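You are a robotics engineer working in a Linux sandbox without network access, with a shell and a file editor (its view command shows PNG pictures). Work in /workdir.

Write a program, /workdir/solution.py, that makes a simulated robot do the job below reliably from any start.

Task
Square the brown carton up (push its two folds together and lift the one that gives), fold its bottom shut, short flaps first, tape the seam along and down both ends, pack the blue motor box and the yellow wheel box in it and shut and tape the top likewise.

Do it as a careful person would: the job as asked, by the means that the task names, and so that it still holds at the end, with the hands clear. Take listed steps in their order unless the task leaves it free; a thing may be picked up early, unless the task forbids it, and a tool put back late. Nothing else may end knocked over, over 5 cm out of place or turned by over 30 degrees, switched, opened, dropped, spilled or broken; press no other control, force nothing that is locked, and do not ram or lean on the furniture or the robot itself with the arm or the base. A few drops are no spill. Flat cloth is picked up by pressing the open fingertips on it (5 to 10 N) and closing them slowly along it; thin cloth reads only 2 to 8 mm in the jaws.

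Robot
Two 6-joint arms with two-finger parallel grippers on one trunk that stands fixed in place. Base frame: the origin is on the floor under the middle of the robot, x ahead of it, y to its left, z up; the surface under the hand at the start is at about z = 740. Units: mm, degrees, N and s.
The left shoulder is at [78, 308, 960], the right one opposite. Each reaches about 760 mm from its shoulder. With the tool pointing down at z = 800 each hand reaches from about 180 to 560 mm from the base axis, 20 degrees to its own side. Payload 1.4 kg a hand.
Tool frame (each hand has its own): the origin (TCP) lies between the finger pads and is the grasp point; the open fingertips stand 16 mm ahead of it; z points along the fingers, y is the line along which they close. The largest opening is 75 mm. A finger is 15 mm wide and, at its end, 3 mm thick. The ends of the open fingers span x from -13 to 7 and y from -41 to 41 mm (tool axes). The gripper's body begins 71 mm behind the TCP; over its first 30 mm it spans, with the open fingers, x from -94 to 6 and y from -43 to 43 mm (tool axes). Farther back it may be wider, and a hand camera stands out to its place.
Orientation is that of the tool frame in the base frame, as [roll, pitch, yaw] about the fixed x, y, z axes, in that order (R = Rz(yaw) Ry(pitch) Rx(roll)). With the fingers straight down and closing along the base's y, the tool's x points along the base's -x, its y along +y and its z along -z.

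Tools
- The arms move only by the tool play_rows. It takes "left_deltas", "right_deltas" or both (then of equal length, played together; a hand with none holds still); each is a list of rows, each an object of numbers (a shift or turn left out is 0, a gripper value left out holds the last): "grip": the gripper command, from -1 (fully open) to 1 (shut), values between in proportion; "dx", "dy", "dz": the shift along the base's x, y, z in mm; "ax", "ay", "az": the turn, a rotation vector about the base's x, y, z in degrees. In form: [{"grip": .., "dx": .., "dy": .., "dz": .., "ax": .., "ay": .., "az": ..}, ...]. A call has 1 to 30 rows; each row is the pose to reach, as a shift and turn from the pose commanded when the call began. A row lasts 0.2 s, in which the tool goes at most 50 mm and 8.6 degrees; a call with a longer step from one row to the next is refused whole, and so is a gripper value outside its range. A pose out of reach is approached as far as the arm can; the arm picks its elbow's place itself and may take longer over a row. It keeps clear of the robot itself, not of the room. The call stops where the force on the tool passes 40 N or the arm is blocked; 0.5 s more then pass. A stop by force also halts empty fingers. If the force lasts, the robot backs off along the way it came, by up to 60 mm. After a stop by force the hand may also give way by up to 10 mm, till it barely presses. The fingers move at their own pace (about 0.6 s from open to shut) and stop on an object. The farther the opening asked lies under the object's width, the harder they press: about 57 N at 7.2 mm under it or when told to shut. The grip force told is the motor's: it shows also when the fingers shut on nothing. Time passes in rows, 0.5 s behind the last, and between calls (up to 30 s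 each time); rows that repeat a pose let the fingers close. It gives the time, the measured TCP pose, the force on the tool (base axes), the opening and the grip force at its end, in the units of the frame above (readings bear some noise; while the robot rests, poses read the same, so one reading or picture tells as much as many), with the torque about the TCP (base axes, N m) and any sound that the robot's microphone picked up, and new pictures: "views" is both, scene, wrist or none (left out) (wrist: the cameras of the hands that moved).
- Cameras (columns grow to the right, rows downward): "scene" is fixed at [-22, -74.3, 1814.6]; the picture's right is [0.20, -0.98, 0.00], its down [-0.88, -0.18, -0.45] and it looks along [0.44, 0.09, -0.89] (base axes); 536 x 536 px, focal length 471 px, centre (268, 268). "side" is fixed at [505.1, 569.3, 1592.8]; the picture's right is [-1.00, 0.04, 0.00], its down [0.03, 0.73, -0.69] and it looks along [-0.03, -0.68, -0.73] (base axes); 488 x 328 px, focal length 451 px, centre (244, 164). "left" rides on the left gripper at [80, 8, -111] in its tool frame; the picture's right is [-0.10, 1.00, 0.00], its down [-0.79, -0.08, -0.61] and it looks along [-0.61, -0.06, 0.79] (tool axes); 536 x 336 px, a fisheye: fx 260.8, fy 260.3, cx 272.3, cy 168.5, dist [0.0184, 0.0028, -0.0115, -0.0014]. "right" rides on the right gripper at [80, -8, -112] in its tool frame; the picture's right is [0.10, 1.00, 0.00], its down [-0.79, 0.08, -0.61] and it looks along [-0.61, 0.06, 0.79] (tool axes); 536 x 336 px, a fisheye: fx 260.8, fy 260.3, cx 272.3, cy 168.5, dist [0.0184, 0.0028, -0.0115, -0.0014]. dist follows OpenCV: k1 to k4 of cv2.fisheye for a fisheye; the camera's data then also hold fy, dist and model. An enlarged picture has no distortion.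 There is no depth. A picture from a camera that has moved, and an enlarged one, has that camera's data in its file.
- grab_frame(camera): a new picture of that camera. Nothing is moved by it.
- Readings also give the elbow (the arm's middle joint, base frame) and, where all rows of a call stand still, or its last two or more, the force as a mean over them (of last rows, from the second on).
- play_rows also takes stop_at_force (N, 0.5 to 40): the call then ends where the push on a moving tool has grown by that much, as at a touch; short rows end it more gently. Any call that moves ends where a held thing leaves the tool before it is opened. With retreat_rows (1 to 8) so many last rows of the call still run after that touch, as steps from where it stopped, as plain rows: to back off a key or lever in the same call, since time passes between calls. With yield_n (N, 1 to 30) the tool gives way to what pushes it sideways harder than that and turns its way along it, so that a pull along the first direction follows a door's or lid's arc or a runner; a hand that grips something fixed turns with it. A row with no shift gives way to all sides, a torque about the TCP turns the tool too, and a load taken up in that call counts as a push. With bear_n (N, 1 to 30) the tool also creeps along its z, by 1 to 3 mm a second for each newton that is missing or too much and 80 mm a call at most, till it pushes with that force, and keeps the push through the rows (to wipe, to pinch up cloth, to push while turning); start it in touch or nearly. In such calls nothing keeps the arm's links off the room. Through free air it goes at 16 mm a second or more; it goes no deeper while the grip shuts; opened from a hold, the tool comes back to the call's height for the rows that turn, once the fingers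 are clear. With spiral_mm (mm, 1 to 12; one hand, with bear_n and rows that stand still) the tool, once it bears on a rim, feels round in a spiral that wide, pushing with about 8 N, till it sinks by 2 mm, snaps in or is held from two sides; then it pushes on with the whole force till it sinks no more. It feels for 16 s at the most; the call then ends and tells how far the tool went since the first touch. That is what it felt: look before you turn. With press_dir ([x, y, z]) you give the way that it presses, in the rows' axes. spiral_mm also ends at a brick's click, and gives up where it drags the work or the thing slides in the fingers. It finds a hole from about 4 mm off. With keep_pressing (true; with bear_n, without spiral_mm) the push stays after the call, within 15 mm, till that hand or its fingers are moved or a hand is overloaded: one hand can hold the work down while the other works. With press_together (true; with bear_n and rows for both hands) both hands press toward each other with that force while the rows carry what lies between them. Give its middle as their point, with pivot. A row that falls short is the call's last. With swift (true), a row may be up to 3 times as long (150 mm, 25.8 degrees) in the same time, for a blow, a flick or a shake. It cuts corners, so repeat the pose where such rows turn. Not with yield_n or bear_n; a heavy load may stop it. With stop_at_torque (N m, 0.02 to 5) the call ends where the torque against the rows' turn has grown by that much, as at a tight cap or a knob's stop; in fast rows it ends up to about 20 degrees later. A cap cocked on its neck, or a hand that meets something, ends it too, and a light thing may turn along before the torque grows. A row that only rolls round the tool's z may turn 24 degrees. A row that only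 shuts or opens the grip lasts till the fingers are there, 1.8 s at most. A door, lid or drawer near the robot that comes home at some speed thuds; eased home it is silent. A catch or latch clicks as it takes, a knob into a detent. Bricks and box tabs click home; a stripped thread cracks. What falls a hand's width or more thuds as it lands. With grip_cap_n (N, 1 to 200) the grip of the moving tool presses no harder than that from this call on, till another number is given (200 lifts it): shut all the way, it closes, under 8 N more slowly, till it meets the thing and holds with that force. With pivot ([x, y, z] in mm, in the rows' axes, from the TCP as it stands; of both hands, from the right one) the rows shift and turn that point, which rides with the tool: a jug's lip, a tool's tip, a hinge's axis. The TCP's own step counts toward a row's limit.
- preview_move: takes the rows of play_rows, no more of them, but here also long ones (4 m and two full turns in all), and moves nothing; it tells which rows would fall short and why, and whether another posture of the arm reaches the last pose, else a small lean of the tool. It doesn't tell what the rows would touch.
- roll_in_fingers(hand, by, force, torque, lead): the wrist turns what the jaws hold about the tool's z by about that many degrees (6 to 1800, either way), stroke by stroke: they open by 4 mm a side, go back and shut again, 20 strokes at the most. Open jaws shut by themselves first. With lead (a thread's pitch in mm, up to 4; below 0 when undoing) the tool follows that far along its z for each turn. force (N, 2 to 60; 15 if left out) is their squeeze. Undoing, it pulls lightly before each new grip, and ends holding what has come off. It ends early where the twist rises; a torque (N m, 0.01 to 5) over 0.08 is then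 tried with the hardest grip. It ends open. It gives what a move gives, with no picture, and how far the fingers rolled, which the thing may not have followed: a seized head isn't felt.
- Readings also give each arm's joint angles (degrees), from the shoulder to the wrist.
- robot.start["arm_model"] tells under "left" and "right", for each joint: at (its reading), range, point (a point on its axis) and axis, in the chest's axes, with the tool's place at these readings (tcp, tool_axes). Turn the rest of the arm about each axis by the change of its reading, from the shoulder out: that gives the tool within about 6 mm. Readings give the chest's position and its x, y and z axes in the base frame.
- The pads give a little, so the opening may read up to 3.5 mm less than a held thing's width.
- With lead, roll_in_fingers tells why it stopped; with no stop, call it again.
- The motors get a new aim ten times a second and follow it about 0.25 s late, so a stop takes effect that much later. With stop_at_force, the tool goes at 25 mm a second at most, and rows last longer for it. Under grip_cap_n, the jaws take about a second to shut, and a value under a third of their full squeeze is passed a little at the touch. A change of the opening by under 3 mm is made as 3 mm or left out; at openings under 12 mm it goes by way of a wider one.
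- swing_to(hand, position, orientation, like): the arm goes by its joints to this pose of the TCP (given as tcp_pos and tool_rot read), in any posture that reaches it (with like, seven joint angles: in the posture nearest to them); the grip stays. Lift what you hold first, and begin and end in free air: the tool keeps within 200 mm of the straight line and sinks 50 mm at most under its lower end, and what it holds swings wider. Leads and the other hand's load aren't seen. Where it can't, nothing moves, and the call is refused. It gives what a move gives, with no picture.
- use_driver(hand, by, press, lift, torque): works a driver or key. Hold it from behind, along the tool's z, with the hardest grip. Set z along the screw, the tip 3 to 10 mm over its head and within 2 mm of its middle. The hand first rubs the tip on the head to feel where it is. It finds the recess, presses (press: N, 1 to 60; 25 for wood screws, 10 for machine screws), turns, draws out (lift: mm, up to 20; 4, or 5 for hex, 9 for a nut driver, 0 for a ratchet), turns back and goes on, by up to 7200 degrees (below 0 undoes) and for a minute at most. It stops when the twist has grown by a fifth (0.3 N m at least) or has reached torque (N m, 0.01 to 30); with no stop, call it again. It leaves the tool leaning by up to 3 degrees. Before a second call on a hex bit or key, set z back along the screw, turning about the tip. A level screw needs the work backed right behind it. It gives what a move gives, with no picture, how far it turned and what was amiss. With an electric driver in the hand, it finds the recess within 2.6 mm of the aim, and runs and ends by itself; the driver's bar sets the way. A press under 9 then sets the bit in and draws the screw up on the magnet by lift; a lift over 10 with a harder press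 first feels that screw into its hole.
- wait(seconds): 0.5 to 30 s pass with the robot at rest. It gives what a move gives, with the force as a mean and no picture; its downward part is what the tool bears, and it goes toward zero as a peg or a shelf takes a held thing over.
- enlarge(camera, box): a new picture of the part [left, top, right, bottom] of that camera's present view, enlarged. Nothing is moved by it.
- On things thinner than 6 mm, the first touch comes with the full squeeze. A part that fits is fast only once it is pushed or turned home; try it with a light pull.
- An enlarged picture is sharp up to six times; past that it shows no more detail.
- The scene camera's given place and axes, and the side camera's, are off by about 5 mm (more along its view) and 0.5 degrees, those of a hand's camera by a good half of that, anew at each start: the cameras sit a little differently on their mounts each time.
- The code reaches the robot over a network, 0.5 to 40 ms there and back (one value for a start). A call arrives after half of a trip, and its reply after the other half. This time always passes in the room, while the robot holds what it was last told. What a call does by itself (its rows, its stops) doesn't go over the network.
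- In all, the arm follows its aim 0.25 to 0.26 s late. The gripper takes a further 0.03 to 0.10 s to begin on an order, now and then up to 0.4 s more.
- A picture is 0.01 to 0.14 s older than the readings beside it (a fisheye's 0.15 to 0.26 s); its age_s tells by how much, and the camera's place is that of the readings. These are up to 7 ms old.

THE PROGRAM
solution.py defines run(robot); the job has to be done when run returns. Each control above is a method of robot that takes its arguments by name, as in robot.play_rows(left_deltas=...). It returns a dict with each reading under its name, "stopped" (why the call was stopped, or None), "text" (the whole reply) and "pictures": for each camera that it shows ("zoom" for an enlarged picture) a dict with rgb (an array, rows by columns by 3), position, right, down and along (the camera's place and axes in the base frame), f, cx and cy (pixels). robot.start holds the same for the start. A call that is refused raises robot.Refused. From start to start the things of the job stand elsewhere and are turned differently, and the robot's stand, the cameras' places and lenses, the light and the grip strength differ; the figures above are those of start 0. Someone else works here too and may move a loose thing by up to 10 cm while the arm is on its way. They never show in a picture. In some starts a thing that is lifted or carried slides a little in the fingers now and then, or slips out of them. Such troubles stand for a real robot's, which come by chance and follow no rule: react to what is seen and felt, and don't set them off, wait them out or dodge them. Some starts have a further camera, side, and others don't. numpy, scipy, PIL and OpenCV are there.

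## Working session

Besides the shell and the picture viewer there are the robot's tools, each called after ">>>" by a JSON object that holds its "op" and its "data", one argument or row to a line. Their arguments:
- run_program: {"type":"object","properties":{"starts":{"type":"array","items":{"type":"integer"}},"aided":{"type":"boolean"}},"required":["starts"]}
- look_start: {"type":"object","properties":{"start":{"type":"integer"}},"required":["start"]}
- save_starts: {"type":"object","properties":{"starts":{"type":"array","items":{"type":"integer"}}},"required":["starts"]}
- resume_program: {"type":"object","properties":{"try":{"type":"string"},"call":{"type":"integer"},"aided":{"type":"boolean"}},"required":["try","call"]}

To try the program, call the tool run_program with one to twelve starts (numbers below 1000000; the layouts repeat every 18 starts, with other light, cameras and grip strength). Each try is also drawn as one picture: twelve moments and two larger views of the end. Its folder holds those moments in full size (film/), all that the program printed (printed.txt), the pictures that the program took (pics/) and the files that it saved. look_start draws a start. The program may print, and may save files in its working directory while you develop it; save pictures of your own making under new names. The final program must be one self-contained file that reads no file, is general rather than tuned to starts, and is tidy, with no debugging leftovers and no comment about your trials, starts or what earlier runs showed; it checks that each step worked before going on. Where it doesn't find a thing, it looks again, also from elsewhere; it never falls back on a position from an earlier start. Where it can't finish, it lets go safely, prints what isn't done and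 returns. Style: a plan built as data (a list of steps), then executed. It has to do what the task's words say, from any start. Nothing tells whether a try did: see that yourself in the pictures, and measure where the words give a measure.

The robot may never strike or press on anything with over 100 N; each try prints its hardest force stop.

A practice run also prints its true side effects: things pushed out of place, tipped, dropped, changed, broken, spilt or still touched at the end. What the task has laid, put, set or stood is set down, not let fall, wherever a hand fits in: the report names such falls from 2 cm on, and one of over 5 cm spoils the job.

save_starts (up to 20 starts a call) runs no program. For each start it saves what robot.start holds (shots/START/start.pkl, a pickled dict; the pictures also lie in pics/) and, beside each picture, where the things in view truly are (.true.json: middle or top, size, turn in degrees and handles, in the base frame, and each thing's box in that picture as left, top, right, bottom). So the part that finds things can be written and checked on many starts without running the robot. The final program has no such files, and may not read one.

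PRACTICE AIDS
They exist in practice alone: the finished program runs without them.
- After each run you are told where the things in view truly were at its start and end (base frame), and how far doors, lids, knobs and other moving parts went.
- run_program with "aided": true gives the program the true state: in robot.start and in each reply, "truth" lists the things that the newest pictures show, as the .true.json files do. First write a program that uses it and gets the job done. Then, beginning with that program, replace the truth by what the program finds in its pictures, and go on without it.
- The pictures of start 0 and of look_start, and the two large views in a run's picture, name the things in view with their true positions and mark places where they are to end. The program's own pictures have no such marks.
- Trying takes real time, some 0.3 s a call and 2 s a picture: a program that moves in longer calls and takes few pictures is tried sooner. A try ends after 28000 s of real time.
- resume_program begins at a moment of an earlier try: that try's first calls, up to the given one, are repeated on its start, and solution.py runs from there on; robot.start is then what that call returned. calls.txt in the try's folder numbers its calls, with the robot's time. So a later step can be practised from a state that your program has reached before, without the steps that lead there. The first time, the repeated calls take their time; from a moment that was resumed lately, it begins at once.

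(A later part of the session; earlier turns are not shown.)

```bash
cd /workdir; cat src/60_strokes.py
```

```text
# ------------------------------------------------------------------------------------------ strokes
# Each function plans one manipulation for the things as they stand, and moves nothing.

def leaning(hand, at, z):
    """A tool orientation with the camera turned towards the arm's mount, or down."""
    return axes(z, unit((MOUNT[hand] - at) * FLAT) - 0.8 * UP)


def outward(hand, at):
    return unit((at - MOUNT[hand]) * FLAT)


def square_yaw(at):
    """The yaw at which the two ends of the carton are equally well within reach."""
    return bearing(outward('left', at) + outward('right', at)) + 88


def squarely(at, end):
    return Carton(at, square_yaw(at), end)


def total(strokes):
    return sum(stroke.cost for stroke in strokes.values())


def tightest(strokes):
    return min(stroke.margin for stroke in strokes.values())


def between(start, goal, least=2):
    """The poses of a thing on its way over the table."""
    count = max(least, 2 + int(max(abs(goal.yaw - start.yaw) / 15, size(goal.centre - start.centre) / 60)))
    return [start._replace(centre=start.centre * (1 - u) + goal.centre * u, yaw=start.yaw * (1 - u) + goal.yaw * u)
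            for u in np.linspace(0, 1, count)]


def skirting(room, bench, flat, goal):
    """The poses of the flat carton on a way that bends round what stands on the table."""
    poses = between(flat, goal, 3 if same_place(flat, goal, 50, 12) else 5)

    def bent(shift):
        return [pose._replace(centre=pose.centre + shift * sin(phase))
                for pose, phase in zip(poses, np.linspace(0, 180, len(poses)))]

    def cost(shift):
        return 0.02 * dot(shift, shift) + sum(shortfall(distance(outline(pose.bulk()), room).min(), 28)
                                              + 0.3 * over(70, bench.margin(pose.at(-HALF_WIDE))) for pose in bent(shift))

    return bent(min(lattice(0 * UP, 90, 15), key=cost))


def grasp_stroke(room, box, grip):
    """The open jaws come down over a box, and rise with it. Played backwards it sets the box down."""
    tcp, R = grip.pose(box)
    return aim(grip.hand, [Station(tcp - R[:, 2] * back + UP * rise, R, width=WIDEST, solids=box.bulk())
                           for back, rise in ((45, 40), (30, 8), (0, 0), (0, 15), (0, 75))], room, 0 * UP)


def tug_stroke(room, box, grip):
    """The jaws take a far box by its near end, however crooked, turn its length towards the arm and draw it
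    nearer. Gives the stroke and the box as it then lies."""
    out = outward(grip.hand, box.centre)
    goal = box._replace(centre=box.centre - 45 * out, yaw=box.yaw - np.clip(wrap(box.yaw - bearing(out), 180), -30, 30))
    stations = []
    for pose, back, rise, width in ((box, 45, 40, WIDEST), (box, 30, 8, WIDEST), (box, 0, 0, WIDEST), (box, 0, 3, 0),
                                    (goal, 0, 3, 0), (goal, 30, 8, WIDEST), (goal, 45, 50, WIDEST)):
        tcp, R = grip.pose(pose)
        stations.append(Station(tcp - R[:, 2] * back + UP * rise, R, width=width, solids=pose.bulk() if width else ()))
    return aim(grip.hand, stations, room, 0 * UP), goal


def nudge_stroke(room, box, hand):
    """Shut finger tips push a far box at one end of its near side, which turns its length towards the arm.
    Gives the stroke and the box as it then lies."""
    skew = wrap(box.yaw - bearing(box.centre - MOUNT[hand]), 180)
    box = box._replace(yaw=bearing(box.centre - MOUNT[hand]) + skew)
    way, pivot = np.sign(skew), box.centre - 40 * box.along
    poses = [box._replace(centre=pivot + 40 * heading(yaw), yaw=yaw) for yaw in box.yaw - way * np.linspace(0, 24, 4)]
    stations = []
    for pose, gap, rise in ((box, 40, 50), (box, 15, 0), *((pose, 0, 0) for pose in poses), (poses[-1], 25, 40)):
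        at = pose.at(box.lengths[0] / 2 - 9, -way * (box.lengths[1] / 2 + 4 + gap), 24 + rise)
        R = leaning(hand, at, mix(-UP, outward(hand, at), 45))
        stations.append(Station(at, R, way * pose.across * (gap == 0), 0, pose.bulk()))
    return aim(hand, stations, room, lean=(30, 30, 110)), poses[-1]


def fetch_strokes(room, box):
    """For a box that cannot be lifted where it lies: a tug, or else a nudge. Also gives the box as it then lies."""
    grips = [Grip(hand, flip, pitch, -24 * np.sign(pitch), twist, roll) for hand in SIDE for flip in (0, 180)
             for pitch in (-63, -54, -45, -30, 30, 45, 54, 63) for twist in (-28, -14, 0, 14, 28) for roll in (-20, 0, 20)]
    tugs = [(grip.cost, grip.hand, *tug_stroke(room, box, grip)) for grip in grips]
    options = [tug for tug in tugs if tug[2].margin > 4] or [(0, hand, *nudge_stroke(room, box, hand)) for hand in SIDE]
    _, hand, stroke, goal = min(options, key=lambda option: option[0] + option[2].cost)
    return {hand: stroke}, goal


def pack_stroke(room, carton, box, grip, first):
    """Sets a box down beside the carton's middle line; the first one is then pushed to the wall."""
    opening = box.lengths[1] + 10
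    moves = [(12 if first else -14, rise, opening) for rise in (205, 150, 100, 50, 10, -2)]
    if first:
        moves += [(12, 36, opening), (-26, 36, 0), (-26, 10, 0), (28, 10, 0), (15, 40, 0)]
    moves += [(0 if first else -14, rise, moves[-1][2]) for rise in (100, 185)]
    strokes = []
    for flip in (0, 180):
        tcp, R = grip.pose(box._replace(centre=carton.centre + 14 * carton.along, yaw=carton.yaw + flip))
        strokes.append(aim(grip.hand, [
            Station(tcp + carton.across * side + UP * (2 * CARD + rise), R, width=width, solids=carton.shaft(),
                    loose=np.interp(rise, (50, 205), (0, 1))) for side, rise, width in moves],
            room, 0 * UP, lean=(28, 28, 0), drift=0, rounds=4))
    return min(strokes, key=lambda stroke: stroke.cost)


def press_stroke(room, hand, poses, spot, rounds):
    """Shut finger tips press on a spot of the flat carton and take it along through its poses."""
    points = [pose.at(*spot, pose.thickness(spot[0])) for pose in poses]
    moves = [(points[0] + 50 * UP, 0 * UP), (points[0] + 12 * UP, 0 * UP), (points[0], -6 * UP)] \
        + [(point, 3 * unit(point - last) - 6 * UP) for last, point in zip(points, points[1:])] \
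        + [(points[-1] + 50 * UP, 0 * UP)]
    return aim(hand, [Station(at, leaning(hand, at, -UP), push) for at, push in moves], room, vec(2, 0, 16),
               lean=(14, 14, 110), rounds=rounds)


def slide_strokes(room, bench, flat, goal):
    """Two hands, well apart, shift and turn the flat carton; where only one reaches it, that one shifts it."""
    spots = [(along, across) for along in (-115, -50, 20, 85) for across in (-100, -35, 35, 100)]

    def options(poses):
        return {hand: [(press_stroke(room, hand, poses, spot, 3), vec(*spot)) for spot in spots
                       if all(radius(hand, pose.at(*spot)) < 600 and bench.margin(pose.at(*spot)) > 15 for pose in poses)]
                for hand in SIDE}

    poses = skirting(room, bench, flat, goal)
    found = options(poses)
    pairs = sorted(((left.cost + right.cost + 0.01 * over(220, size(a - b)), k, j)
                    for k, (left, a) in enumerate(found['left']) for j, (right, b) in enumerate(found['right'])
                    if size(a - b) > 140))
    for _, k, j in pairs[:6]:
        strokes = {hand: press_stroke(room, hand, poses, found[hand][i][1], 8) for hand, i in zip(SIDE, (k, j))}
        if tightest(strokes) > 2 and apart(strokes) > 15:
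            return strokes
    poses = skirting(room, bench, flat, flat._replace(centre=goal.centre))
    singles = [(stroke.cost + 0.002 * dot(spot, spot), hand, spot) for hand, found in options(poses).items()
               for stroke, spot in found]
    if not singles:
        raise Trouble('the flat carton is out of reach')
    _, hand, spot = min(singles, key=lambda single: single[0])
    return {hand: press_stroke(room, hand, poses, spot, 8)}


def anvil_stroke(room, flat, force=22):
    """The shut left fingers stand on the table and stop the left fold."""
    R = axes(mix(-UP, -flat.along, 35), -flat.across)
    moves = [(25, 60, 0, 0), (16, 22, 0, 0), (14, 4, 0, 0), (14, 3, 0, 10), (14, 3, 0.4 * force, 12),
             *3 * [(14, 3, 0.75 * force, 13)], (14, 3, 2, 8), (35, 12, 0, 0), (100, 70, 0, 0)]
    return aim('left', [Station(flat.at(HALF_LONG + gap, 0, rise), R, -push * flat.along - down * UP)
                        for gap, rise, push, down in moves], room, vec(2, 0, 14), lean=(0, 45, 20), drift=0, rounds=6)


PAD_EDGE = vec(2, -WIDEST / 2, 16)
# Angle of the short walls, how far the finger is inside the arc of the fold, force along the arc.
RAISING = [(32, 0, 4), (48, 0, 3), (64, 3, 2.5), (78, 8, 2), (90, 15, 2), (102, 22, 2), (113, 28, 1.5), (124, 30, 1.5),
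           (134, 30, 2)]


def raise_stroke(room, sleeve, force=22):
    """The edge of the right hand's outer pad pushes the right fold, lifts it and carries it over. If the fold
    is off the table already, the stroke takes it up where it is."""
    R = axes(mix(-UP, sleeve.along, 22), -sleeve.across)
    fold = sleeve.corner(-1, 1)
    moves = [(35, 60, 0, 0), (30, 20, 0, 0), (27, 5, 0, 0), (25, -8, 0, 0)]
    if sleeve.angle < 5:
        fold = fold * FLAT + TABLE * UP
        moves = [(25, 60, 0, 0), (14, 20, 0, 0), (14, 3, 0, 0), (14, 0, 0, 5), (14, 11, 0, 0), (0, 16, force / 2, 0),
                 (0, 23, force, 0), (-1, 42, force, force / 14), (-8, 76, force, force / 6)]
    stations = [Station(fold - gap * sleeve.along + rise * UP, R, push * sleeve.along - down * UP, WIDEST)
                for gap, rise, push, down in moves]
    stations += [Station(sleeve._replace(angle=angle).corner(-1, 1) - inside * UP, R, push * sleeve.along, WIDEST)
                 for angle, inside, push in RAISING if angle >= sleeve.angle]
    stations += [Station(sleeve._replace(angle=angle).corner(-1, 1) + rise * UP - gap * sleeve.along, R, width=WIDEST)
                 for angle, gap, rise in ((110, 5, -20), (92, 15, 0), (90, 30, 40))]
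    return aim('right', stations, room, PAD_EDGE, lean=(0, 30, 12), drift=1, rounds=6)


def push_stroke(room, hand, poses, wall, offset):
    """Shut finger tips push the standing carton through its poses. The wall is given by the angle from the
    carton's long axis to the way of the push, and the offset counts to the right of the wall's middle."""
    def station(pose, gap=0, rise=0):
        inward, half = heading(pose.yaw + wall), HALF_WIDE if wall % 180 else HALF_LONG
        at = pose.centre + offset * np.cross(inward, UP) - (half + CARD + 3 + gap) * inward \
            + UP * (TABLE + pose.push_height + rise)
        return Station(at, leaning(hand, at, inward + 0.7 * outward(hand, at) - UP), 0.5 * inward, 0, pose.solids())

    moves = [(poses[0], 45, 30), (poses[0], 20), *((pose,) for pose in poses), (poses[-1], 20), (poses[-1], 45, 30)]
    return aim(hand, [station(*move) for move in moves], room, lean=(50, 50, 110))


def couple_strokes(room, carton, goal):
    """Two hands push on opposite walls, off their middles, and so turn the carton."""
    way, poses = np.sign(goal.yaw - carton.yaw), between(carton, goal)
    return min(({hand: push_stroke(room, hand, poses, wall + 90 * side, way * offset) for hand, side in SIDE.items()}
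                for wall, offset in ((90, 60), (90 - 90 * way, 92)) if (wall + 90) % 360 in carton.faces), key=total)


def shoved(carton, goal):
    """The wall on which a push brings the carton nearest to a goal, and the carton after that push."""
    gain, wall = max((dot(goal.centre - carton.centre, heading(carton.yaw + wall)), wall) for wall in carton.faces)
    return wall, carton._replace(centre=carton.centre + gain * heading(carton.yaw + wall))


def shove_strokes(room, carton, goal):
    """One hand pushes on the middle of a wall, which shifts the carton towards its goal."""
    wall, goal = shoved(carton, goal)
    return min(({hand: push_stroke(room, hand, between(carton, goal), wall, 0)} for hand in SIDE), key=total)


def pinch_stroke(room, hand, way, force, askew, share):
    first, last, side = way[0], way[-1], SIDE[hand]
    moves = [(first, 40, 45, 0), (first, 0, 18, 0), (first, 0, 0, 0), *((pinch, 0, 0, force) for pinch in way),
             (last, 0, 0, 0), (last, 0, 20, 0), (last, 30, 50, 0)]

    def station(pinch, rise, gap, push):
        out = side * heading(pinch.yaw)
        return Station(pinch.at + (rise - side * askew) * UP + (HALF_LONG + CARD + 2 + gap) * out,
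                       axes(-out, heading(pinch.yaw + 90)), -push * out, spin=-side * share * pinch.spin)

    return aim(hand, [station(*move) for move in moves], room, lean=(16, 16, 120), drift=vec(1, 1, not last.spin),
               rounds=14)


def pinch_strokes(room, way, force, askew=0):
    """Shut finger tips press on the carton's end walls like an axle, take it along a way and let go. Each spins
    as much of the way's spin as its wrist allows. With the left one lower and the right one higher by askew,
    they also press a lying carton towards square."""
    def best(hand):
        strokes = []
        for share in (1, 0.75, 0.45, 0) if way[-1].spin else (0,):
            strokes.append(pinch_stroke(room, hand, way, force, askew, share))
            if strokes[-1].margin > 4:
                break
        return max(strokes, key=lambda stroke: stroke.margin)

    return {hand: best(hand) for hand in SIDE}


def carry_strokes(room, carton, goal):
    """Held between two finger tips, the carton slides to its goal."""
    return pinch_strokes(room, [carton.pinch, goal.pinch], 5)


def swing_strokes(room, start, end, height, spin, force, askew=0):
    """Lifted off its middle, the carton swings round. The wrists spin along, since the friction of the
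    finger tips would else brake it."""
    way = [pinch._replace(at=pinch.at + lift * (height - pinch.at[2]) * UP, spin=share * spin) for pinch, lift, share
           in ((start, 0, 0), (start, 1 / 3, 0.28), (start, 1, 0.85), (end, 1, 1), (end, 0, 1))]
    return pinch_strokes(room, way, force, askew)


def stand_strokes(room, sleeve, goal):
    """The lying carton swings round so that its bottom end is up."""
    start = sleeve.pinch._replace(at=sleeve.pinch.at - 39 * sleeve.across)
    return swing_strokes(room, start, Pinch(goal.at(0, -8, 175), goal.yaw), 962, 95, 4, 2)


def flip_strokes(room, carton, goal):
    """The standing carton swings right round."""
    return swing_strokes(room, Pinch(carton.at(0, -15, 96), carton.yaw), Pinch(goal.at(0, 10, 95), goal.yaw), 900, 175, 4.5)


def flap_strokes(room, carton, goal):
    """Each hand grips an upright short flap. Together they square the carton and carry it to its goal."""
    way = [pose._replace(skew=-0.15 * carton.skew) for pose in between(carton, goal)]
    moves = [(carton, 85, 50), (carton, 30, 50), (carton, 0, 50), (carton, 5, 0), *((pose, 5, 0) for pose in way[1:]),
             (way[-1], 0, 0), (way[-1], 30, 50), (way[-1], 85, 50)]

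    def station(side, pose, rise, width):
        hinge, inward = pose.hinge('short', side)
        return Station(hinge - CARD / 2 * inward + (FLAP - 12 + rise) * UP - 15 * pose.sideways,
                       axes(mix(-UP, pose.sideways, 35), -pose.sideways), width=width,
                       solids=[pose.flap('long', end, pose.long) for end in (1, -1)])

    return {hand: aim(hand, [station(side, *move) for move in moves], room, 0 * UP, lean=(0, 35, 0), drift=0, rounds=4)
            for hand, side in SIDE.items()}


# Angle of the flap, distance from the hinge, gap, force, tilt of the tool.
SHORT_FOLD = [(0, 125, 25, 0, 25), (0, 68, 14, 0, 25), (0, 68, 0, 0, 25), (15, 68, 0, 2.5, 25), (30, 68, 0, 2.5, 25),
              (45, 66, 0, 2.5, 25), (60, 62, 0, 2.5, 25), (75, 58, 0, 3, 25), (90, 52, 0, 3, 25),
              (107, 48, 0, 4, 20), (125, 48, 0, 5, 10), (140, 48, 0, 6, 5), (152, 48, 0, 6, 0)]
SHORT_LEAVE = [(107, 48, 0, 0, 20), (70, 55, 0, 0, 25), (25, 115, 0, 0, 25)]


def short_strokes(room, carton):
    """The edge of one pad folds each short flap in, and on past level so that it stays there.
    At the top the boxes lie under the left one, which therefore stops sooner."""
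    strokes = {}
    for hand, side in SIDE.items():
        hinge, inward = carton.hinge('short', side)
        stations = []
        for k, (angle, reach, gap, force, tilt) in enumerate(SHORT_FOLD + SHORT_LEAVE):
            if carton.end == 'top' and hand == 'left' and angle > 115:
                angle, force, tilt = 115, 5, 15
            normal = mix(UP, inward, angle + 90)
            at = hinge + reach * mix(UP, inward, angle) - (CARD + gap) * normal - 18 * carton.sideways
            pitch = np.interp(at[2] - carton.rim, (0, 70), (0, 15))
            R = axes(mix(mix(-UP, inward, tilt), carton.sideways, pitch), -carton.sideways)
            shape = carton._replace(short=angle if k < len(SHORT_FOLD) else max(angle, 85))
            stations.append(Station(at, R, force * normal, 40, shape.solids()))
        strokes[hand] = aim(hand, stations, room, vec(0, 20 * side, 16), lean=(14, 25, 25))
    return strokes


LONG_FOLD = [(0, 70, 55, 0), (0, 64, 20, 0), (0, 64, 0, 0), (8, 65, 0, 4), (20, 67, 0, 4.5), (33, 68, 0, 4.5),
             (46, 66, 0, 4.5), (60, 63, 0, 4.5), (75, 60, 0, 4.5), (91, 55, 0, 6), (91, 55, 0, 15)]
LONG_LEAVE = [(60, 60, 0, 0), (35, 80, 0, 0), (10, 100, 30, 0)]


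def long_stroke(room, carton, hand, shift=0):
    """Shut finger tips fold a long flap in, and keep to their own side of the seam."""
    between = block(carton.centre + UP * (carton.rim + 330), carton.yaw, 500, 10, 500)
    hinge, inward = carton.hinge('long', SIDE[hand])
    stations = []
    for k, (angle, reach, gap, force) in enumerate(LONG_FOLD + LONG_LEAVE):
        normal = mix(UP, inward, angle + 90)
        at = hinge + reach * mix(UP, inward, angle) - (CARD + 3 + gap) * normal + shift * carton.along
        shape = carton._replace(short=90, long=angle if k < len(LONG_FOLD) else max(angle, 53))
        stations.append(Station(at, leaning(hand, at, inward + 0.5 * outward(hand, at) - UP), force * normal, 0,
                                shape.solids() + [between]))
    return aim(hand, stations, room, lean=(35, 35, 110))


def hold_stroke(room, carton):
    """One left finger keeps its short flap down near the hinge, while the other one braces the carton
    against the push of the right hand."""
    hinge, inward = carton.hinge('short', 1)
    at = hinge + 26 * inward + (HALF_WIDE + CARD) * carton.across + UP * CARD
    moves = [(110, 70, 18, 0, 0), (35, 20, 18, 0, 0), (18, 0, 15, 0, 0), (-2, 0, 15, 8, 0)] \
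        + [(-2, 0, min(gap, 15), 8, force * cos(angle)) for angle, _, gap, force in LONG_FOLD[1:]]
    return aim('left', [Station(at + UP * rise - inward * back + carton.across * gap, axes(mix(-UP, inward, 45), -UP),
                                -down * UP - brace * carton.across, 50) for rise, back, gap, down, brace in moves],
               room, vec(7, 25, 16), lean=(0, 15, 0), drift=0, rounds=4)


def steady_strokes(room, carton, hold, tape):
    """The left hand holds the long flaps down for taping: first with a finger on each flap, then,
    once the tape holds the far half, with shut fingers beside the seam and clear of the right arm's stroke."""
    def stations(moves, across, swing, pitch, width):
        R = axes(mix(-UP, -mix(carton.along, carton.across, swing), pitch), -UP)
        return [Station(carton.lid + s * carton.along + across * carton.across + rise * UP, R, -force * UP, width)
                for s, rise, force in moves]

    point = vec(7, 0, 16)
    passing = [solid for q in tape.q[[-10, -7, -5, -2]] for solid in arm_solids('right', q, GUN_WIDTH, hold.load)]
    return (aim('left', stations([(30, 90, 0), (30, 40, 2), (30, 0, 5), (30, 0, 18), (30, 0, 3), (35, 25, 0)],
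                                 0, 0, 55, WIDEST), room, point, lean=(0, 8, 0), drift=0, rounds=4),
            aim('left', stations([(30, 25, 0), (10, 0, 2), (10, 0, 18), (10, 0, 0), (20, 60, 0)],
                                 68, 45, 65, 0), room + passing, point, lean=(22, 14, 25), drift=0, rounds=5))


# The roller's way: place along the seam, height over the lid, direction of the surface (0 far wall,
# 90 lid, 180 near wall), force, attitude of the gun, pull, distance of the roller's axle.
TAPE_FAR = [(-160, -30, 0, 0, 358, 0, 12), (-144, -60, 0, 0, 360, 0, 12), (-124, -60, 0, 0, 360, 0, 12),
            (-124, -60, 0, 6.5, 361, 0, 12), (-124, -8, 0, 6.5, 359, 1, 12)] \
    + [(-116, -8, k, 6.5, 358 - k / 11, 1, 20) for k in range(15, 91, 15)] \
    + [(-70, 0, 90, 7, 346, 1, 12), (-25, 0, 90, 7, 343, 1, 12)]
TAPE_NEAR = [(40, 0, 90, 7, 328, 1, 12), (105, 0, 90, 7, 312, 1, 12), (116, 0, 90, 4, 309, 1, 12),
             (138, 0, 90, 4, 306, 1, 12), (124, -16, 180, 0, 305, 1, 12), (124, -16, 180, 5, 304, 1, 12),
             (124, -62, 180, 5, 303, 1, 12)]
TAPE_CUT = [(124, -62, 180, 5, 322, 0, 12), (124, -62, 180, 5, 336, 0, 12), (124, -62, 180, 0, 330, 0, 12),
            (135, -62, 180, 0, 320, 0, 12), (158, -55, 180, 0, 322, 0, 12), (165, 20, 180, 0, 324, 0, 12)]


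def tape_stroke(room, carton, hold):
    """The gun rolls the tape up the far wall, along the seam and down the near wall, and tilts to cut."""
    along, axle = carton.along, -carton.across
    stations = []
    for s, z, surface, force, attitude, pull, radius in TAPE_FAR + TAPE_NEAR + TAPE_CUT:
        normal, head = mix(-along, UP, surface), mix(-UP, along, attitude)
        R = np.column_stack([head, np.cross(axle, head), axle]) @ hold.tool
        stations.append(Station(carton.lid + s * along + z * UP + radius * normal, R,
                                pull * mix(UP, along, surface) - force * normal, GUN_WIDTH))
    return aim('right', stations, room, hold.in_hand(ROLLER), load=hold.load, weight=hold.weight)


def gun_stroke(room, gun, hold, held=False):
    """The right hand comes down on the gun's handle, or rises from it with the gun."""
    R = turn(UP * gun.yaw) @ hold.tool
    return aim('right', [Station(gun.place(hold.grip) + UP * rise, R, width=45) for rise in (70, 12, 0)], room, 0 * UP,
               weight=hold.weight if held else None)


def drag_stroke(room, gun, goal):
    """The right hand takes the lying gun by the low boss of its roll, with both finger tips at one height,
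    and drags it to another place."""
    path = between(gun, goal)
    moves = [(gun, 70, 50), (gun, 18, 50), (gun, -4, 50)] + [(pose, 1, BOSS_WIDTH) for pose in path] + [(goal, 70, 50)]
    midway = path[len(path) // 2]
    facing = bearing(MOUNT['right'] - midway.place(HUB)) - midway.yaw

    def stroke(swing, pitch):
        return aim('right', [Station(pose.place(HUB) * FLAT + UP * (BOSS + rise),
                                     axes(-UP, heading(facing + swing + pose.yaw)) @ turn(vec(0, pitch, 0)), width=width)
                             for pose, rise, width in moves], room, vec(1.5 - 0.35 * pitch, 0, 16))

    options = [(stroke(swing, pitch), 0.0003 * swing ** 2 + 0.03 * pitch ** 2)
               for swing in range(-108, 109, 27) for pitch in (0, -8, 8, -15, 15)]
    return min(options, key=lambda option: option[0].cost + option[1])[0]
```

```bash
cd /workdir; cat src/55_sight.py; cat src/40_hands.py
```

```text
# -------------------------------------------------------------------------------------------- sight

# Range of hues, and the strength of colour at which a paint begins.
PAINTS = {'card': (-72, -38, 0.2), 'print': (-72, -38, 0.13), 'red': (-28, 20, 0.45),
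          'yellow': (-105, -70, 0.3), 'blue': (100, 160, 0.28)}


def project(camera, points):
    """Pixels of points in a camera's picture."""
    x, y, z = (dot(points - camera['position'], np.asarray(camera[axis])) for axis in ('right', 'down', 'along'))
    scale = 1 / np.maximum(z, 1e-3)
    if camera.get('model') == 'fisheye':
        off = np.hypot(x, y) + 1e-9
        angle = np.minimum(np.arctan2(off, z), 1.45)
        scale = angle * np.polyval([*camera['dist'][::-1], 1], angle ** 2) / off
    return np.stack([camera['cx'] + camera['f'] * x * scale,
                     camera['cy'] + camera.get('fy', camera['f']) * y * scale], -1) - 0.5


def draw(canvas, pixels, value=1):
    """Fills the convex outline of some pixels."""
    cv2.fillConvexPoly(canvas, cv2.convexHull((np.clip(pixels, -5000, 5000) * 16).astype(np.int32)), value, shift=4)


class Picture:
    """A camera's picture as hue and strength of colour, with the convex parts that hide some of it."""

    def __init__(self, camera, screens):
        self.camera, self.screens = camera, screens
        rgb = cv2.GaussianBlur(camera['rgb'].astype(np.float32), (0, 0), 0.6)
        light = np.log(rgb + 2)
        tint = light[..., [0, 2]] - light[..., 1:2]
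        grey = (np.abs(tint).max(-1) < 0.16) & (rgb[..., 1] > 50) & (rgb.max(-1) < 250)
        if grey.any():
            tint -= np.median(tint[grey], 0)
        hidden = np.zeros(rgb.shape[:2], np.uint8)
        for part in screens:
            if size(part.mean(0) - camera['position']) < 45:
                continue
            if len(part) == 8:
                part = np.linspace(part[:, None], part[None], 9).reshape(-1, 3)
            part = part[dot(unit(part - camera['position']), camera['along']) > 0.2]
            if len(part) > 2:
                draw(hidden, project(camera, part))
        self.layers = np.dstack([tint, rgb.max(-1), (1 - hidden) * (rgb.max(-1) > 14)]).astype(np.float32)

    def sample(self, points):
        """Two tints, brightness, and whether the sight is free, for rows of points."""
        pixels = project(self.camera, points).astype(np.float32)
        return cv2.remap(self.layers, pixels[..., 0], pixels[..., 1], cv2.INTER_LINEAR)


def evidence(layers, paint):
    """1 where a paint is, -1 where it is not, and 0 where that cannot be seen."""
    low, high, least = PAINTS[paint]
    hue, bright = atan2(layers[..., 1], layers[..., 0]), layers[..., 2]
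    found = np.clip((size(layers[..., :2]) / least - 0.6) / 0.8, 0, 1) * (hue > low) * (hue < high) * (bright > 22)
    return (found - (1 - found) * layers[..., 3] * (bright > 45)).astype(np.float32)


def shifted(points, pivot, moves):
    """Points after each of some moves, which are a shift along x and y and a turn about a pivot."""
    return (points - pivot) @ turn(-moves[:, 2:] * UP) + pivot + (moves * FLAT)[:, None]


def after(thing, move):
    return thing._replace(centre=thing.centre + move * FLAT, yaw=thing.yaw + move[2])


def same_place(a, b, shift=8, angle=3):
    return size(a.centre - b.centre) < shift and abs(a.yaw - b.yaw) < angle


def extent(thing):
    """The middle of a thing's shape, and how far the shape reaches from there."""
    points = np.vstack(thing.parts())
    middle = (points.min(0) + points.max(0)) / 2
    return middle, size(points - middle).max()


class View:
    """The part of a picture around a point, as evidence for a paint. What speaks against the paint counts
    less far from it, where something unknown may be in the way. If the bench is given, paint that is seen
    beyond the table's edge or on the leaflet counts less too, and the colour of card not at all."""
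    PIXELS = 220

    def __init__(self, picture, centre, span, paint, bench=None):
        eye, n = picture.camera['position'], self.PIXELS
        R = axes(centre - eye, picture.camera['right'])
        self.camera = dict(position=eye, right=R[:, 0], down=R[:, 1], along=R[:, 2], cx=n / 2, cy=n / 2,
                           f=n * max(size(centre - eye) / span, 0.4))
        steps = (np.arange(n) + 0.5 - n / 2) / self.camera['f']
        rays = R[:, 2] + steps[None, :, None] * R[:, 0] + steps[:, None, None] * R[:, 1]
        found = evidence(picture.sample(eye + rays), paint)
        away = cv2.distanceTransform((found < 0.5).astype(np.uint8), cv2.DIST_L2, 3)
        self.evidence = np.where(found < 0, found * (0.35 + 0.65 * np.exp(-away / 12)), found)
        self.known = np.abs(found)
        if bench:
            beyond = bench.margin(eye + rays * (TABLE - eye[2]) / np.minimum(rays[..., 2:], -0.01)) < 0
            self.evidence[(beyond | bench.board.meets(eye, rays) & (paint == 'card')) & (found > 0)] *= 0.25 * (paint != 'card')

    def cover(self, outlines):
        canvas = np.zeros((self.PIXELS, self.PIXELS), np.uint8)
        for pixels in outlines:
            draw(canvas, pixels)
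        return canvas

    def under(self, parts):
        """The evidence for and against a shape, that for its paint close round it, and the share of it that is seen."""
        cover = self.cover(project(self.camera, part) for part in parts)
        inside, round_it = self.evidence[cover > 0], self.evidence[cv2.dilate(cover, np.ones((25, 25))) > cover]
        return vec(inside[inside > 0].sum(), -inside[inside < 0].sum(), round_it[round_it > 0].sum(),
                   self.known[cover > 0].sum() / (cover.sum() + 1))

    def scores(self, parts, pivot, moves):
        """The evidence under a shape for each of some shifts and turns of it."""
        cuts = np.cumsum([len(part) for part in parts])[:-1]
        covers = (self.cover(np.split(pixels, cuts)) for pixels in project(self.camera, shifted(np.vstack(parts), pivot, moves)))
        return np.array([cv2.mean(self.evidence, cover)[0] * cv2.countNonZero(cover) for cover in covers])


def views_of(pictures, thing, margin=20, bench=None):
    """The views that show the most of a thing's place, and of a margin round it."""
    middle, reach = extent(thing)
    views = [View(picture, middle, 2.1 * reach + 2 * margin, thing.paint, bench) for picture in pictures
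             if size(middle - picture.camera['position']) > reach + 20]
    return sorted(views, key=lambda view: -view.known.mean() * (0.5 - view.camera['along'][2]))[:3]


class Match(namedtuple('Match', 'thing score seen share', defaults=(0, 0, 0))):
    """How well a thing fits: the share of it that the best view shows, and how far shape and paint coincide."""

    @property
    def likely(self):
        return self.seen > 0.1 and self.share > 0.6

    @property
    def good(self):
        return self.share > 0.72 and self.seen > (0.4 if self.thing.paint == 'card' else 0.55 if self.share > 0.88 else 0.7)


def fit(views, thing, spread=(8, 8, 3), starts=((0, 0, 0),), rounds=10):
    """Shifts and turns a thing till its shape covers the most of its paint."""
    if not views:
        return Match(thing)
    parts = thing.parts()
    thing = after(thing, search(lambda moves: -sum(view.scores(parts, thing.centre, moves) for view in views),
                                starts, vec(*spread), rounds, crowd=40))
    found = np.array([view.under(thing.parts()) for view in views])
    paint, lack, spill, _ = found.sum(0)
    return Match(thing, paint - lack, found[:, 3].max(), paint / (paint + lack + spill + 1))


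def locate(pictures, thing, stray=110, turns=(-24, -12, 0, 12, 24), bench=None):
    """A thing that should be near the place where it was last known."""
    match = fit(views_of(pictures, thing, bench=bench), thing)
    if not (match.good and match.share > 0.88 and size(match.thing.centre - thing.centre) < 12):
        middle, reach = extent(thing)
        lever, step = (thing.centre - middle) * FLAT, min(0.5 * reach, 44)
        starts = [shift + turn(UP * yaw) @ lever - lever + yaw * UP for yaw in turns
                  for shift in lattice(0 * UP, step * round(stray / step), step)]
        thing = fit(views_of(pictures, thing, stray, bench), thing, (step / 2, step / 2, 8), starts).thing
        match = fit(views_of(pictures, thing, bench=bench), thing)
    return match


def choose(pictures, things):
    """That one of some things which the pictures show near its place, in the shape that fits best."""
    def shaped(thing):
        if len(thing.shapes()) == 1:
            return thing
        views = views_of(pictures, thing, 110)
        return max((fit(views, shape, (20, 20, 8), lattice(0 * UP, 80, 40), rounds=8) for shape in thing.shapes()),
                   key=lambda match: match.score).thing

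    return max((locate(pictures, shaped(thing)) for thing in things), key=lambda match: (match.good, match.share))


def seek(pictures, bench, thing, turns):
    """The best match for a thing anywhere on the table."""
    middle, reach = extent(thing)
    s, t = np.meshgrid(np.arange(-576, 577, 6.0), np.arange(-276, 277, 6.0))
    table = bench.at(s[..., None], t[..., None], middle[2] - TABLE)
    found = np.array([evidence(picture.sample(table), thing.paint) for picture in pictures])
    found = np.where(found < 0, 0.2 * found, found).sum(0) / (np.abs(found).sum(0) + 0.5)
    core, surround = (cv2.GaussianBlur(found, (0, 0), k * min(reach / 18, 10)) for k in (1, 3))
    blobs = core - np.maximum(surround, 0)
    matches = []
    while len(matches) < 3 and blobs.max() > 0.05 and not any(match.good for match in matches):
        spot = table.reshape(-1, 3)[blobs.argmax()]
        blobs[size(table - spot) < reach] = -1
        matches.append(locate(pictures, after(thing, (spot - middle) * FLAT), 0.45 * reach, turns, bench))
    return max(matches, key=lambda match: (match.good, match.likely, match.share), default=Match(thing))


def flap_angles(views, carton, kind):
    """For each of two flaps, the angles at which it fits the carton's outline about as well as at the best one."""
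    angles, ranges = np.arange(0, 96, 5), []
    for side in (1, -1):
        others = [corners(solid) for key, solid in carton.flaps().items() if key != (kind, side)] + [carton.body()]
        scores = np.array([sum(view.under(others + [corners(carton.flap(kind, side, angle))]) @ (1, -1, 0, 0) for view in views)
                           for angle in angles])
        ranges.append(angles[scores > scores.max() - 40][[0, -1]])
    return np.array(ranges)


def tape_contrast(pictures, carton, spots):
    """For spots on the carton's middle line: how much more orange it is there than on either side."""
    contrast, body = np.zeros(len(spots)), carton.bulk()
    for picture in pictures:
        layers = picture.sample(spots[:, None] + np.arange(-70, 71, 2)[:, None] * carton.across)
        facing = distance(spots + 40 * unit(picture.camera['position'] - spots), body) > 16
        clear = facing[:, None] & (layers[..., 3] > 0.9) & (evidence(layers, 'print') > 0.5)
        orange = np.where(clear, layers[..., :2] @ (0.43, -0.9), np.nan)
        for k in range(27, 44):
            sides = np.maximum(orange[:, k - 24:k - 16].mean(1), orange[:, k + 17:k + 25].mean(1))
            contrast = np.fmax(contrast, orange[:, k - 7:k + 8].mean(1) - sides)
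    return contrast


# The leaflet's eight drawings: from the middle of its foot to the right and up, half width, half height.
DRAWINGS = vec((-148, 200, 41, 36), (-50, 210, 44, 48), (49, 217, 40, 42), (150, 215, 46, 38),
               (-150, 73, 44, 38), (-51, 74, 45, 28), (50, 74, 45, 28), (150, 66, 45, 33))


def find_board(picture):
    """The leaflet, by the pattern of its drawings, and how well that matches."""
    board = Board(0 * UP, 90)

    def pattern(step):
        spots = np.array([(x, y) for x in np.arange(-205, 206, step) for y in np.arange(5, 300, step)])
        drawn = (np.abs(spots[:, None] - DRAWINGS[:, :2]) < DRAWINGS[:, 2:]).all(-1).any(-1)
        points, weights = board.spot(*spots.T), (drawn - drawn.mean()) / len(spots)

        def cost(moves):
            return -evidence(picture.sample(shifted(points, board.centre, moves)), 'print') @ weights
        return cost

    coarse, fine = pattern(20.5), pattern(8.2)
    grid = np.array([[(x, y, yaw) for x in range(200, 900, 25) for y in range(-650, 651, 25)] for yaw in range(-75, 76, 7)])
    costs = np.concatenate([coarse(moves) for moves in grid])
    move = search(fine, grid.reshape(-1, 3)[np.argsort(costs)[:40]], vec(12, 12, 3), crowd=50)
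    return after(board, move), -fine(move[None])[0]


def find_bench(pictures, board):
    """The table on which the leaflet stands, by the step in brightness at its front edge and its ends."""
    usual = Bench(board.at(0, -85) * FLAT, board.yaw, board)
    front, side = np.linspace(-560, 560, 57), np.linspace(-270, 230, 26)
    inner, outer = ([usual.at(s, -Bench.DEPTH / 2 - out) for s in front]
                    + [usual.at(end * (Bench.LENGTH / 2 + out), s) for end in (1, -1) for s in side] for out in (-9, 9))

    def cost(moves):
        steps = 0
        for picture, weight in pictures:
            a, b = (picture.sample(shifted(np.array(points), usual.centre, moves)) for points in (inner, outer))
            step = np.log((a[..., 2] + 5) / (b[..., 2] + 5)) + size(b[..., :2]) - size(a[..., :2])
            steps = steps + weight * (np.clip(step, -0.1, 0.4) * np.minimum(a[..., 3], b[..., 3])).sum(-1)
        return (dot(moves * FLAT, usual.along) / 100) ** 2 + (dot(moves * FLAT, usual.across) / 50) ** 2 \
            + (moves[:, 2] / 4) ** 2 - steps

    grid = np.array([s * usual.along + t * usual.across + yaw * UP for s in range(-120, 121, 15)
                     for t in range(-75, 76, 15) for yaw in (-4, -2, 0, 2, 4)])
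    return after(usual, search(cost, grid, vec(6, 6, 0.7), rounds=6, crowd=40))


# -------------------------------------------------------------------------------------------- hands

class Trouble(Exception):
    """A step did not go as it should."""


class Hands:
    """Plays joint paths as rows, and keeps the readings and the commanded poses. These two are the motors'
    own; the methods take and give true angles and places."""

    def __init__(self, robot):
        self.robot = robot
        self.read = dict(robot.start)
        self.told = {hand: self.reading(hand) for hand in SIDE}
        self.adrift = False                                # whether a pose out of reach has blurred what is told
        self.heard = ''
        OFFSETS.update({hand: np.zeros(6) for hand in SIDE})

    def reading(self, hand):
        return (np.array(self.read[hand + '_tcp_pos'], float),
                Rotation.from_euler('xyz', self.read[hand + '_tool_rot'], degrees=True).as_matrix())

    def angles(self, hand):
        """Where the joints are."""
        return joints(hand, *self.reading(hand))[0] + OFFSETS[hand]

    def q(self, hand):
        """Where the joints are told to be."""
        return joints(hand, *self.told[hand])[0] + OFFSETS[hand]

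    def place(self, hand, point):
        links = chain(hand, self.angles(hand))
        return links.tcp + links.R @ point

    def lag(self, hand):
        return self.reading(hand)[0] - self.told[hand][0]

    def width(self, hand):
        return self.read[hand + '_width']

    def note(self, reply):
        self.read.update(reply)
        self.heard += ''.join(line for line in reply['text'].split('\n') if line.startswith('heard'))

    def wait(self, seconds):
        self.note(self.robot.wait(seconds=seconds))

    def send(self, rows, grip=None, **options):
        """Plays lists of tool poses, one pose a row."""
        for first in range(0, len(next(iter(rows.values()))), 30):
            call = {}
            for hand, poses in rows.items():
                tcp, R = self.told[hand]
                call[hand + '_deltas'] = [
                    dict(zip(('dx', 'dy', 'dz', 'ax', 'ay', 'az'), map(float, [*(p - tcp), *turn_between(R, Q)])),
                         **({} if grip is None else {'grip': float(grip)})) for p, Q in poses[first:first + 30]]
            reply = self.robot.play_rows(**call, **options)
            self.note(reply)
            if reply['stopped'] or 'out of reach' in reply['text']:
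                print('   STOP', reply['stopped'], [l[:200] for l in reply['text'].split('\n') if 'reach' in l or 'measured' in l])  #dev
                self.adrift = 'measured one' not in reply['text']
                self.told.update({hand: self.reading(hand) for hand in (rows if self.adrift else SIDE)})
                raise Trouble(reply['stopped'] or 'a pose was out of reach')
            for hand, poses in rows.items():
                self.told[hand] = poses[first:first + 30][-1]

    def follow(self, paths, pace=10, rest=0):
        """Moves the hands in step through lists of joint angles, by at most pace mm a row."""
        goals = {hand: chain(hand, np.clip(np.reshape(path, (-1, 6)) - OFFSETS[hand], LOWEST + 0.5, HIGHEST - 0.5))
                 for hand, path in paths.items()}
        rows = {hand: [self.told[hand]] for hand in paths}
        for k in range(len(next(iter(goals.values())).tcp)):
            legs = {hand: (*rows[hand][-1], goal.tcp[k] - rows[hand][-1][0],
                           turn_between(rows[hand][-1][1], goal.R[k])) for hand, goal in goals.items()}
            count = math.ceil(max(max(size(shift) / pace, size(twist) / min(7, 2 + pace / 4), 1e-3)
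                                  for _, _, shift, twist in legs.values()))
            for hand, (p, R, shift, twist) in legs.items():
                rows[hand] += [(p + shift * i / count, turn(twist * i / count) @ R) for i in range(1, count + 1)]
        self.send({hand: poses[1:] + poses[-1:] * rest for hand, poses in rows.items()})

    def settle(self):
        """In free air the hands are where they are told to be."""
        if self.adrift:
            self.wait(1)
            self.told, self.adrift = {hand: self.reading(hand) for hand in SIDE}, False

    def relax(self, hands):
        """Takes the push off hands, where they are."""
        self.follow({hand: self.angles(hand) for hand in hands}, 20, rest=1)

    def jaws(self, hands, width, **options):
        self.send({hand: [self.told[hand]] * 4 for hand in hands}, 1 - 2 * width / WIDEST, **options)
```

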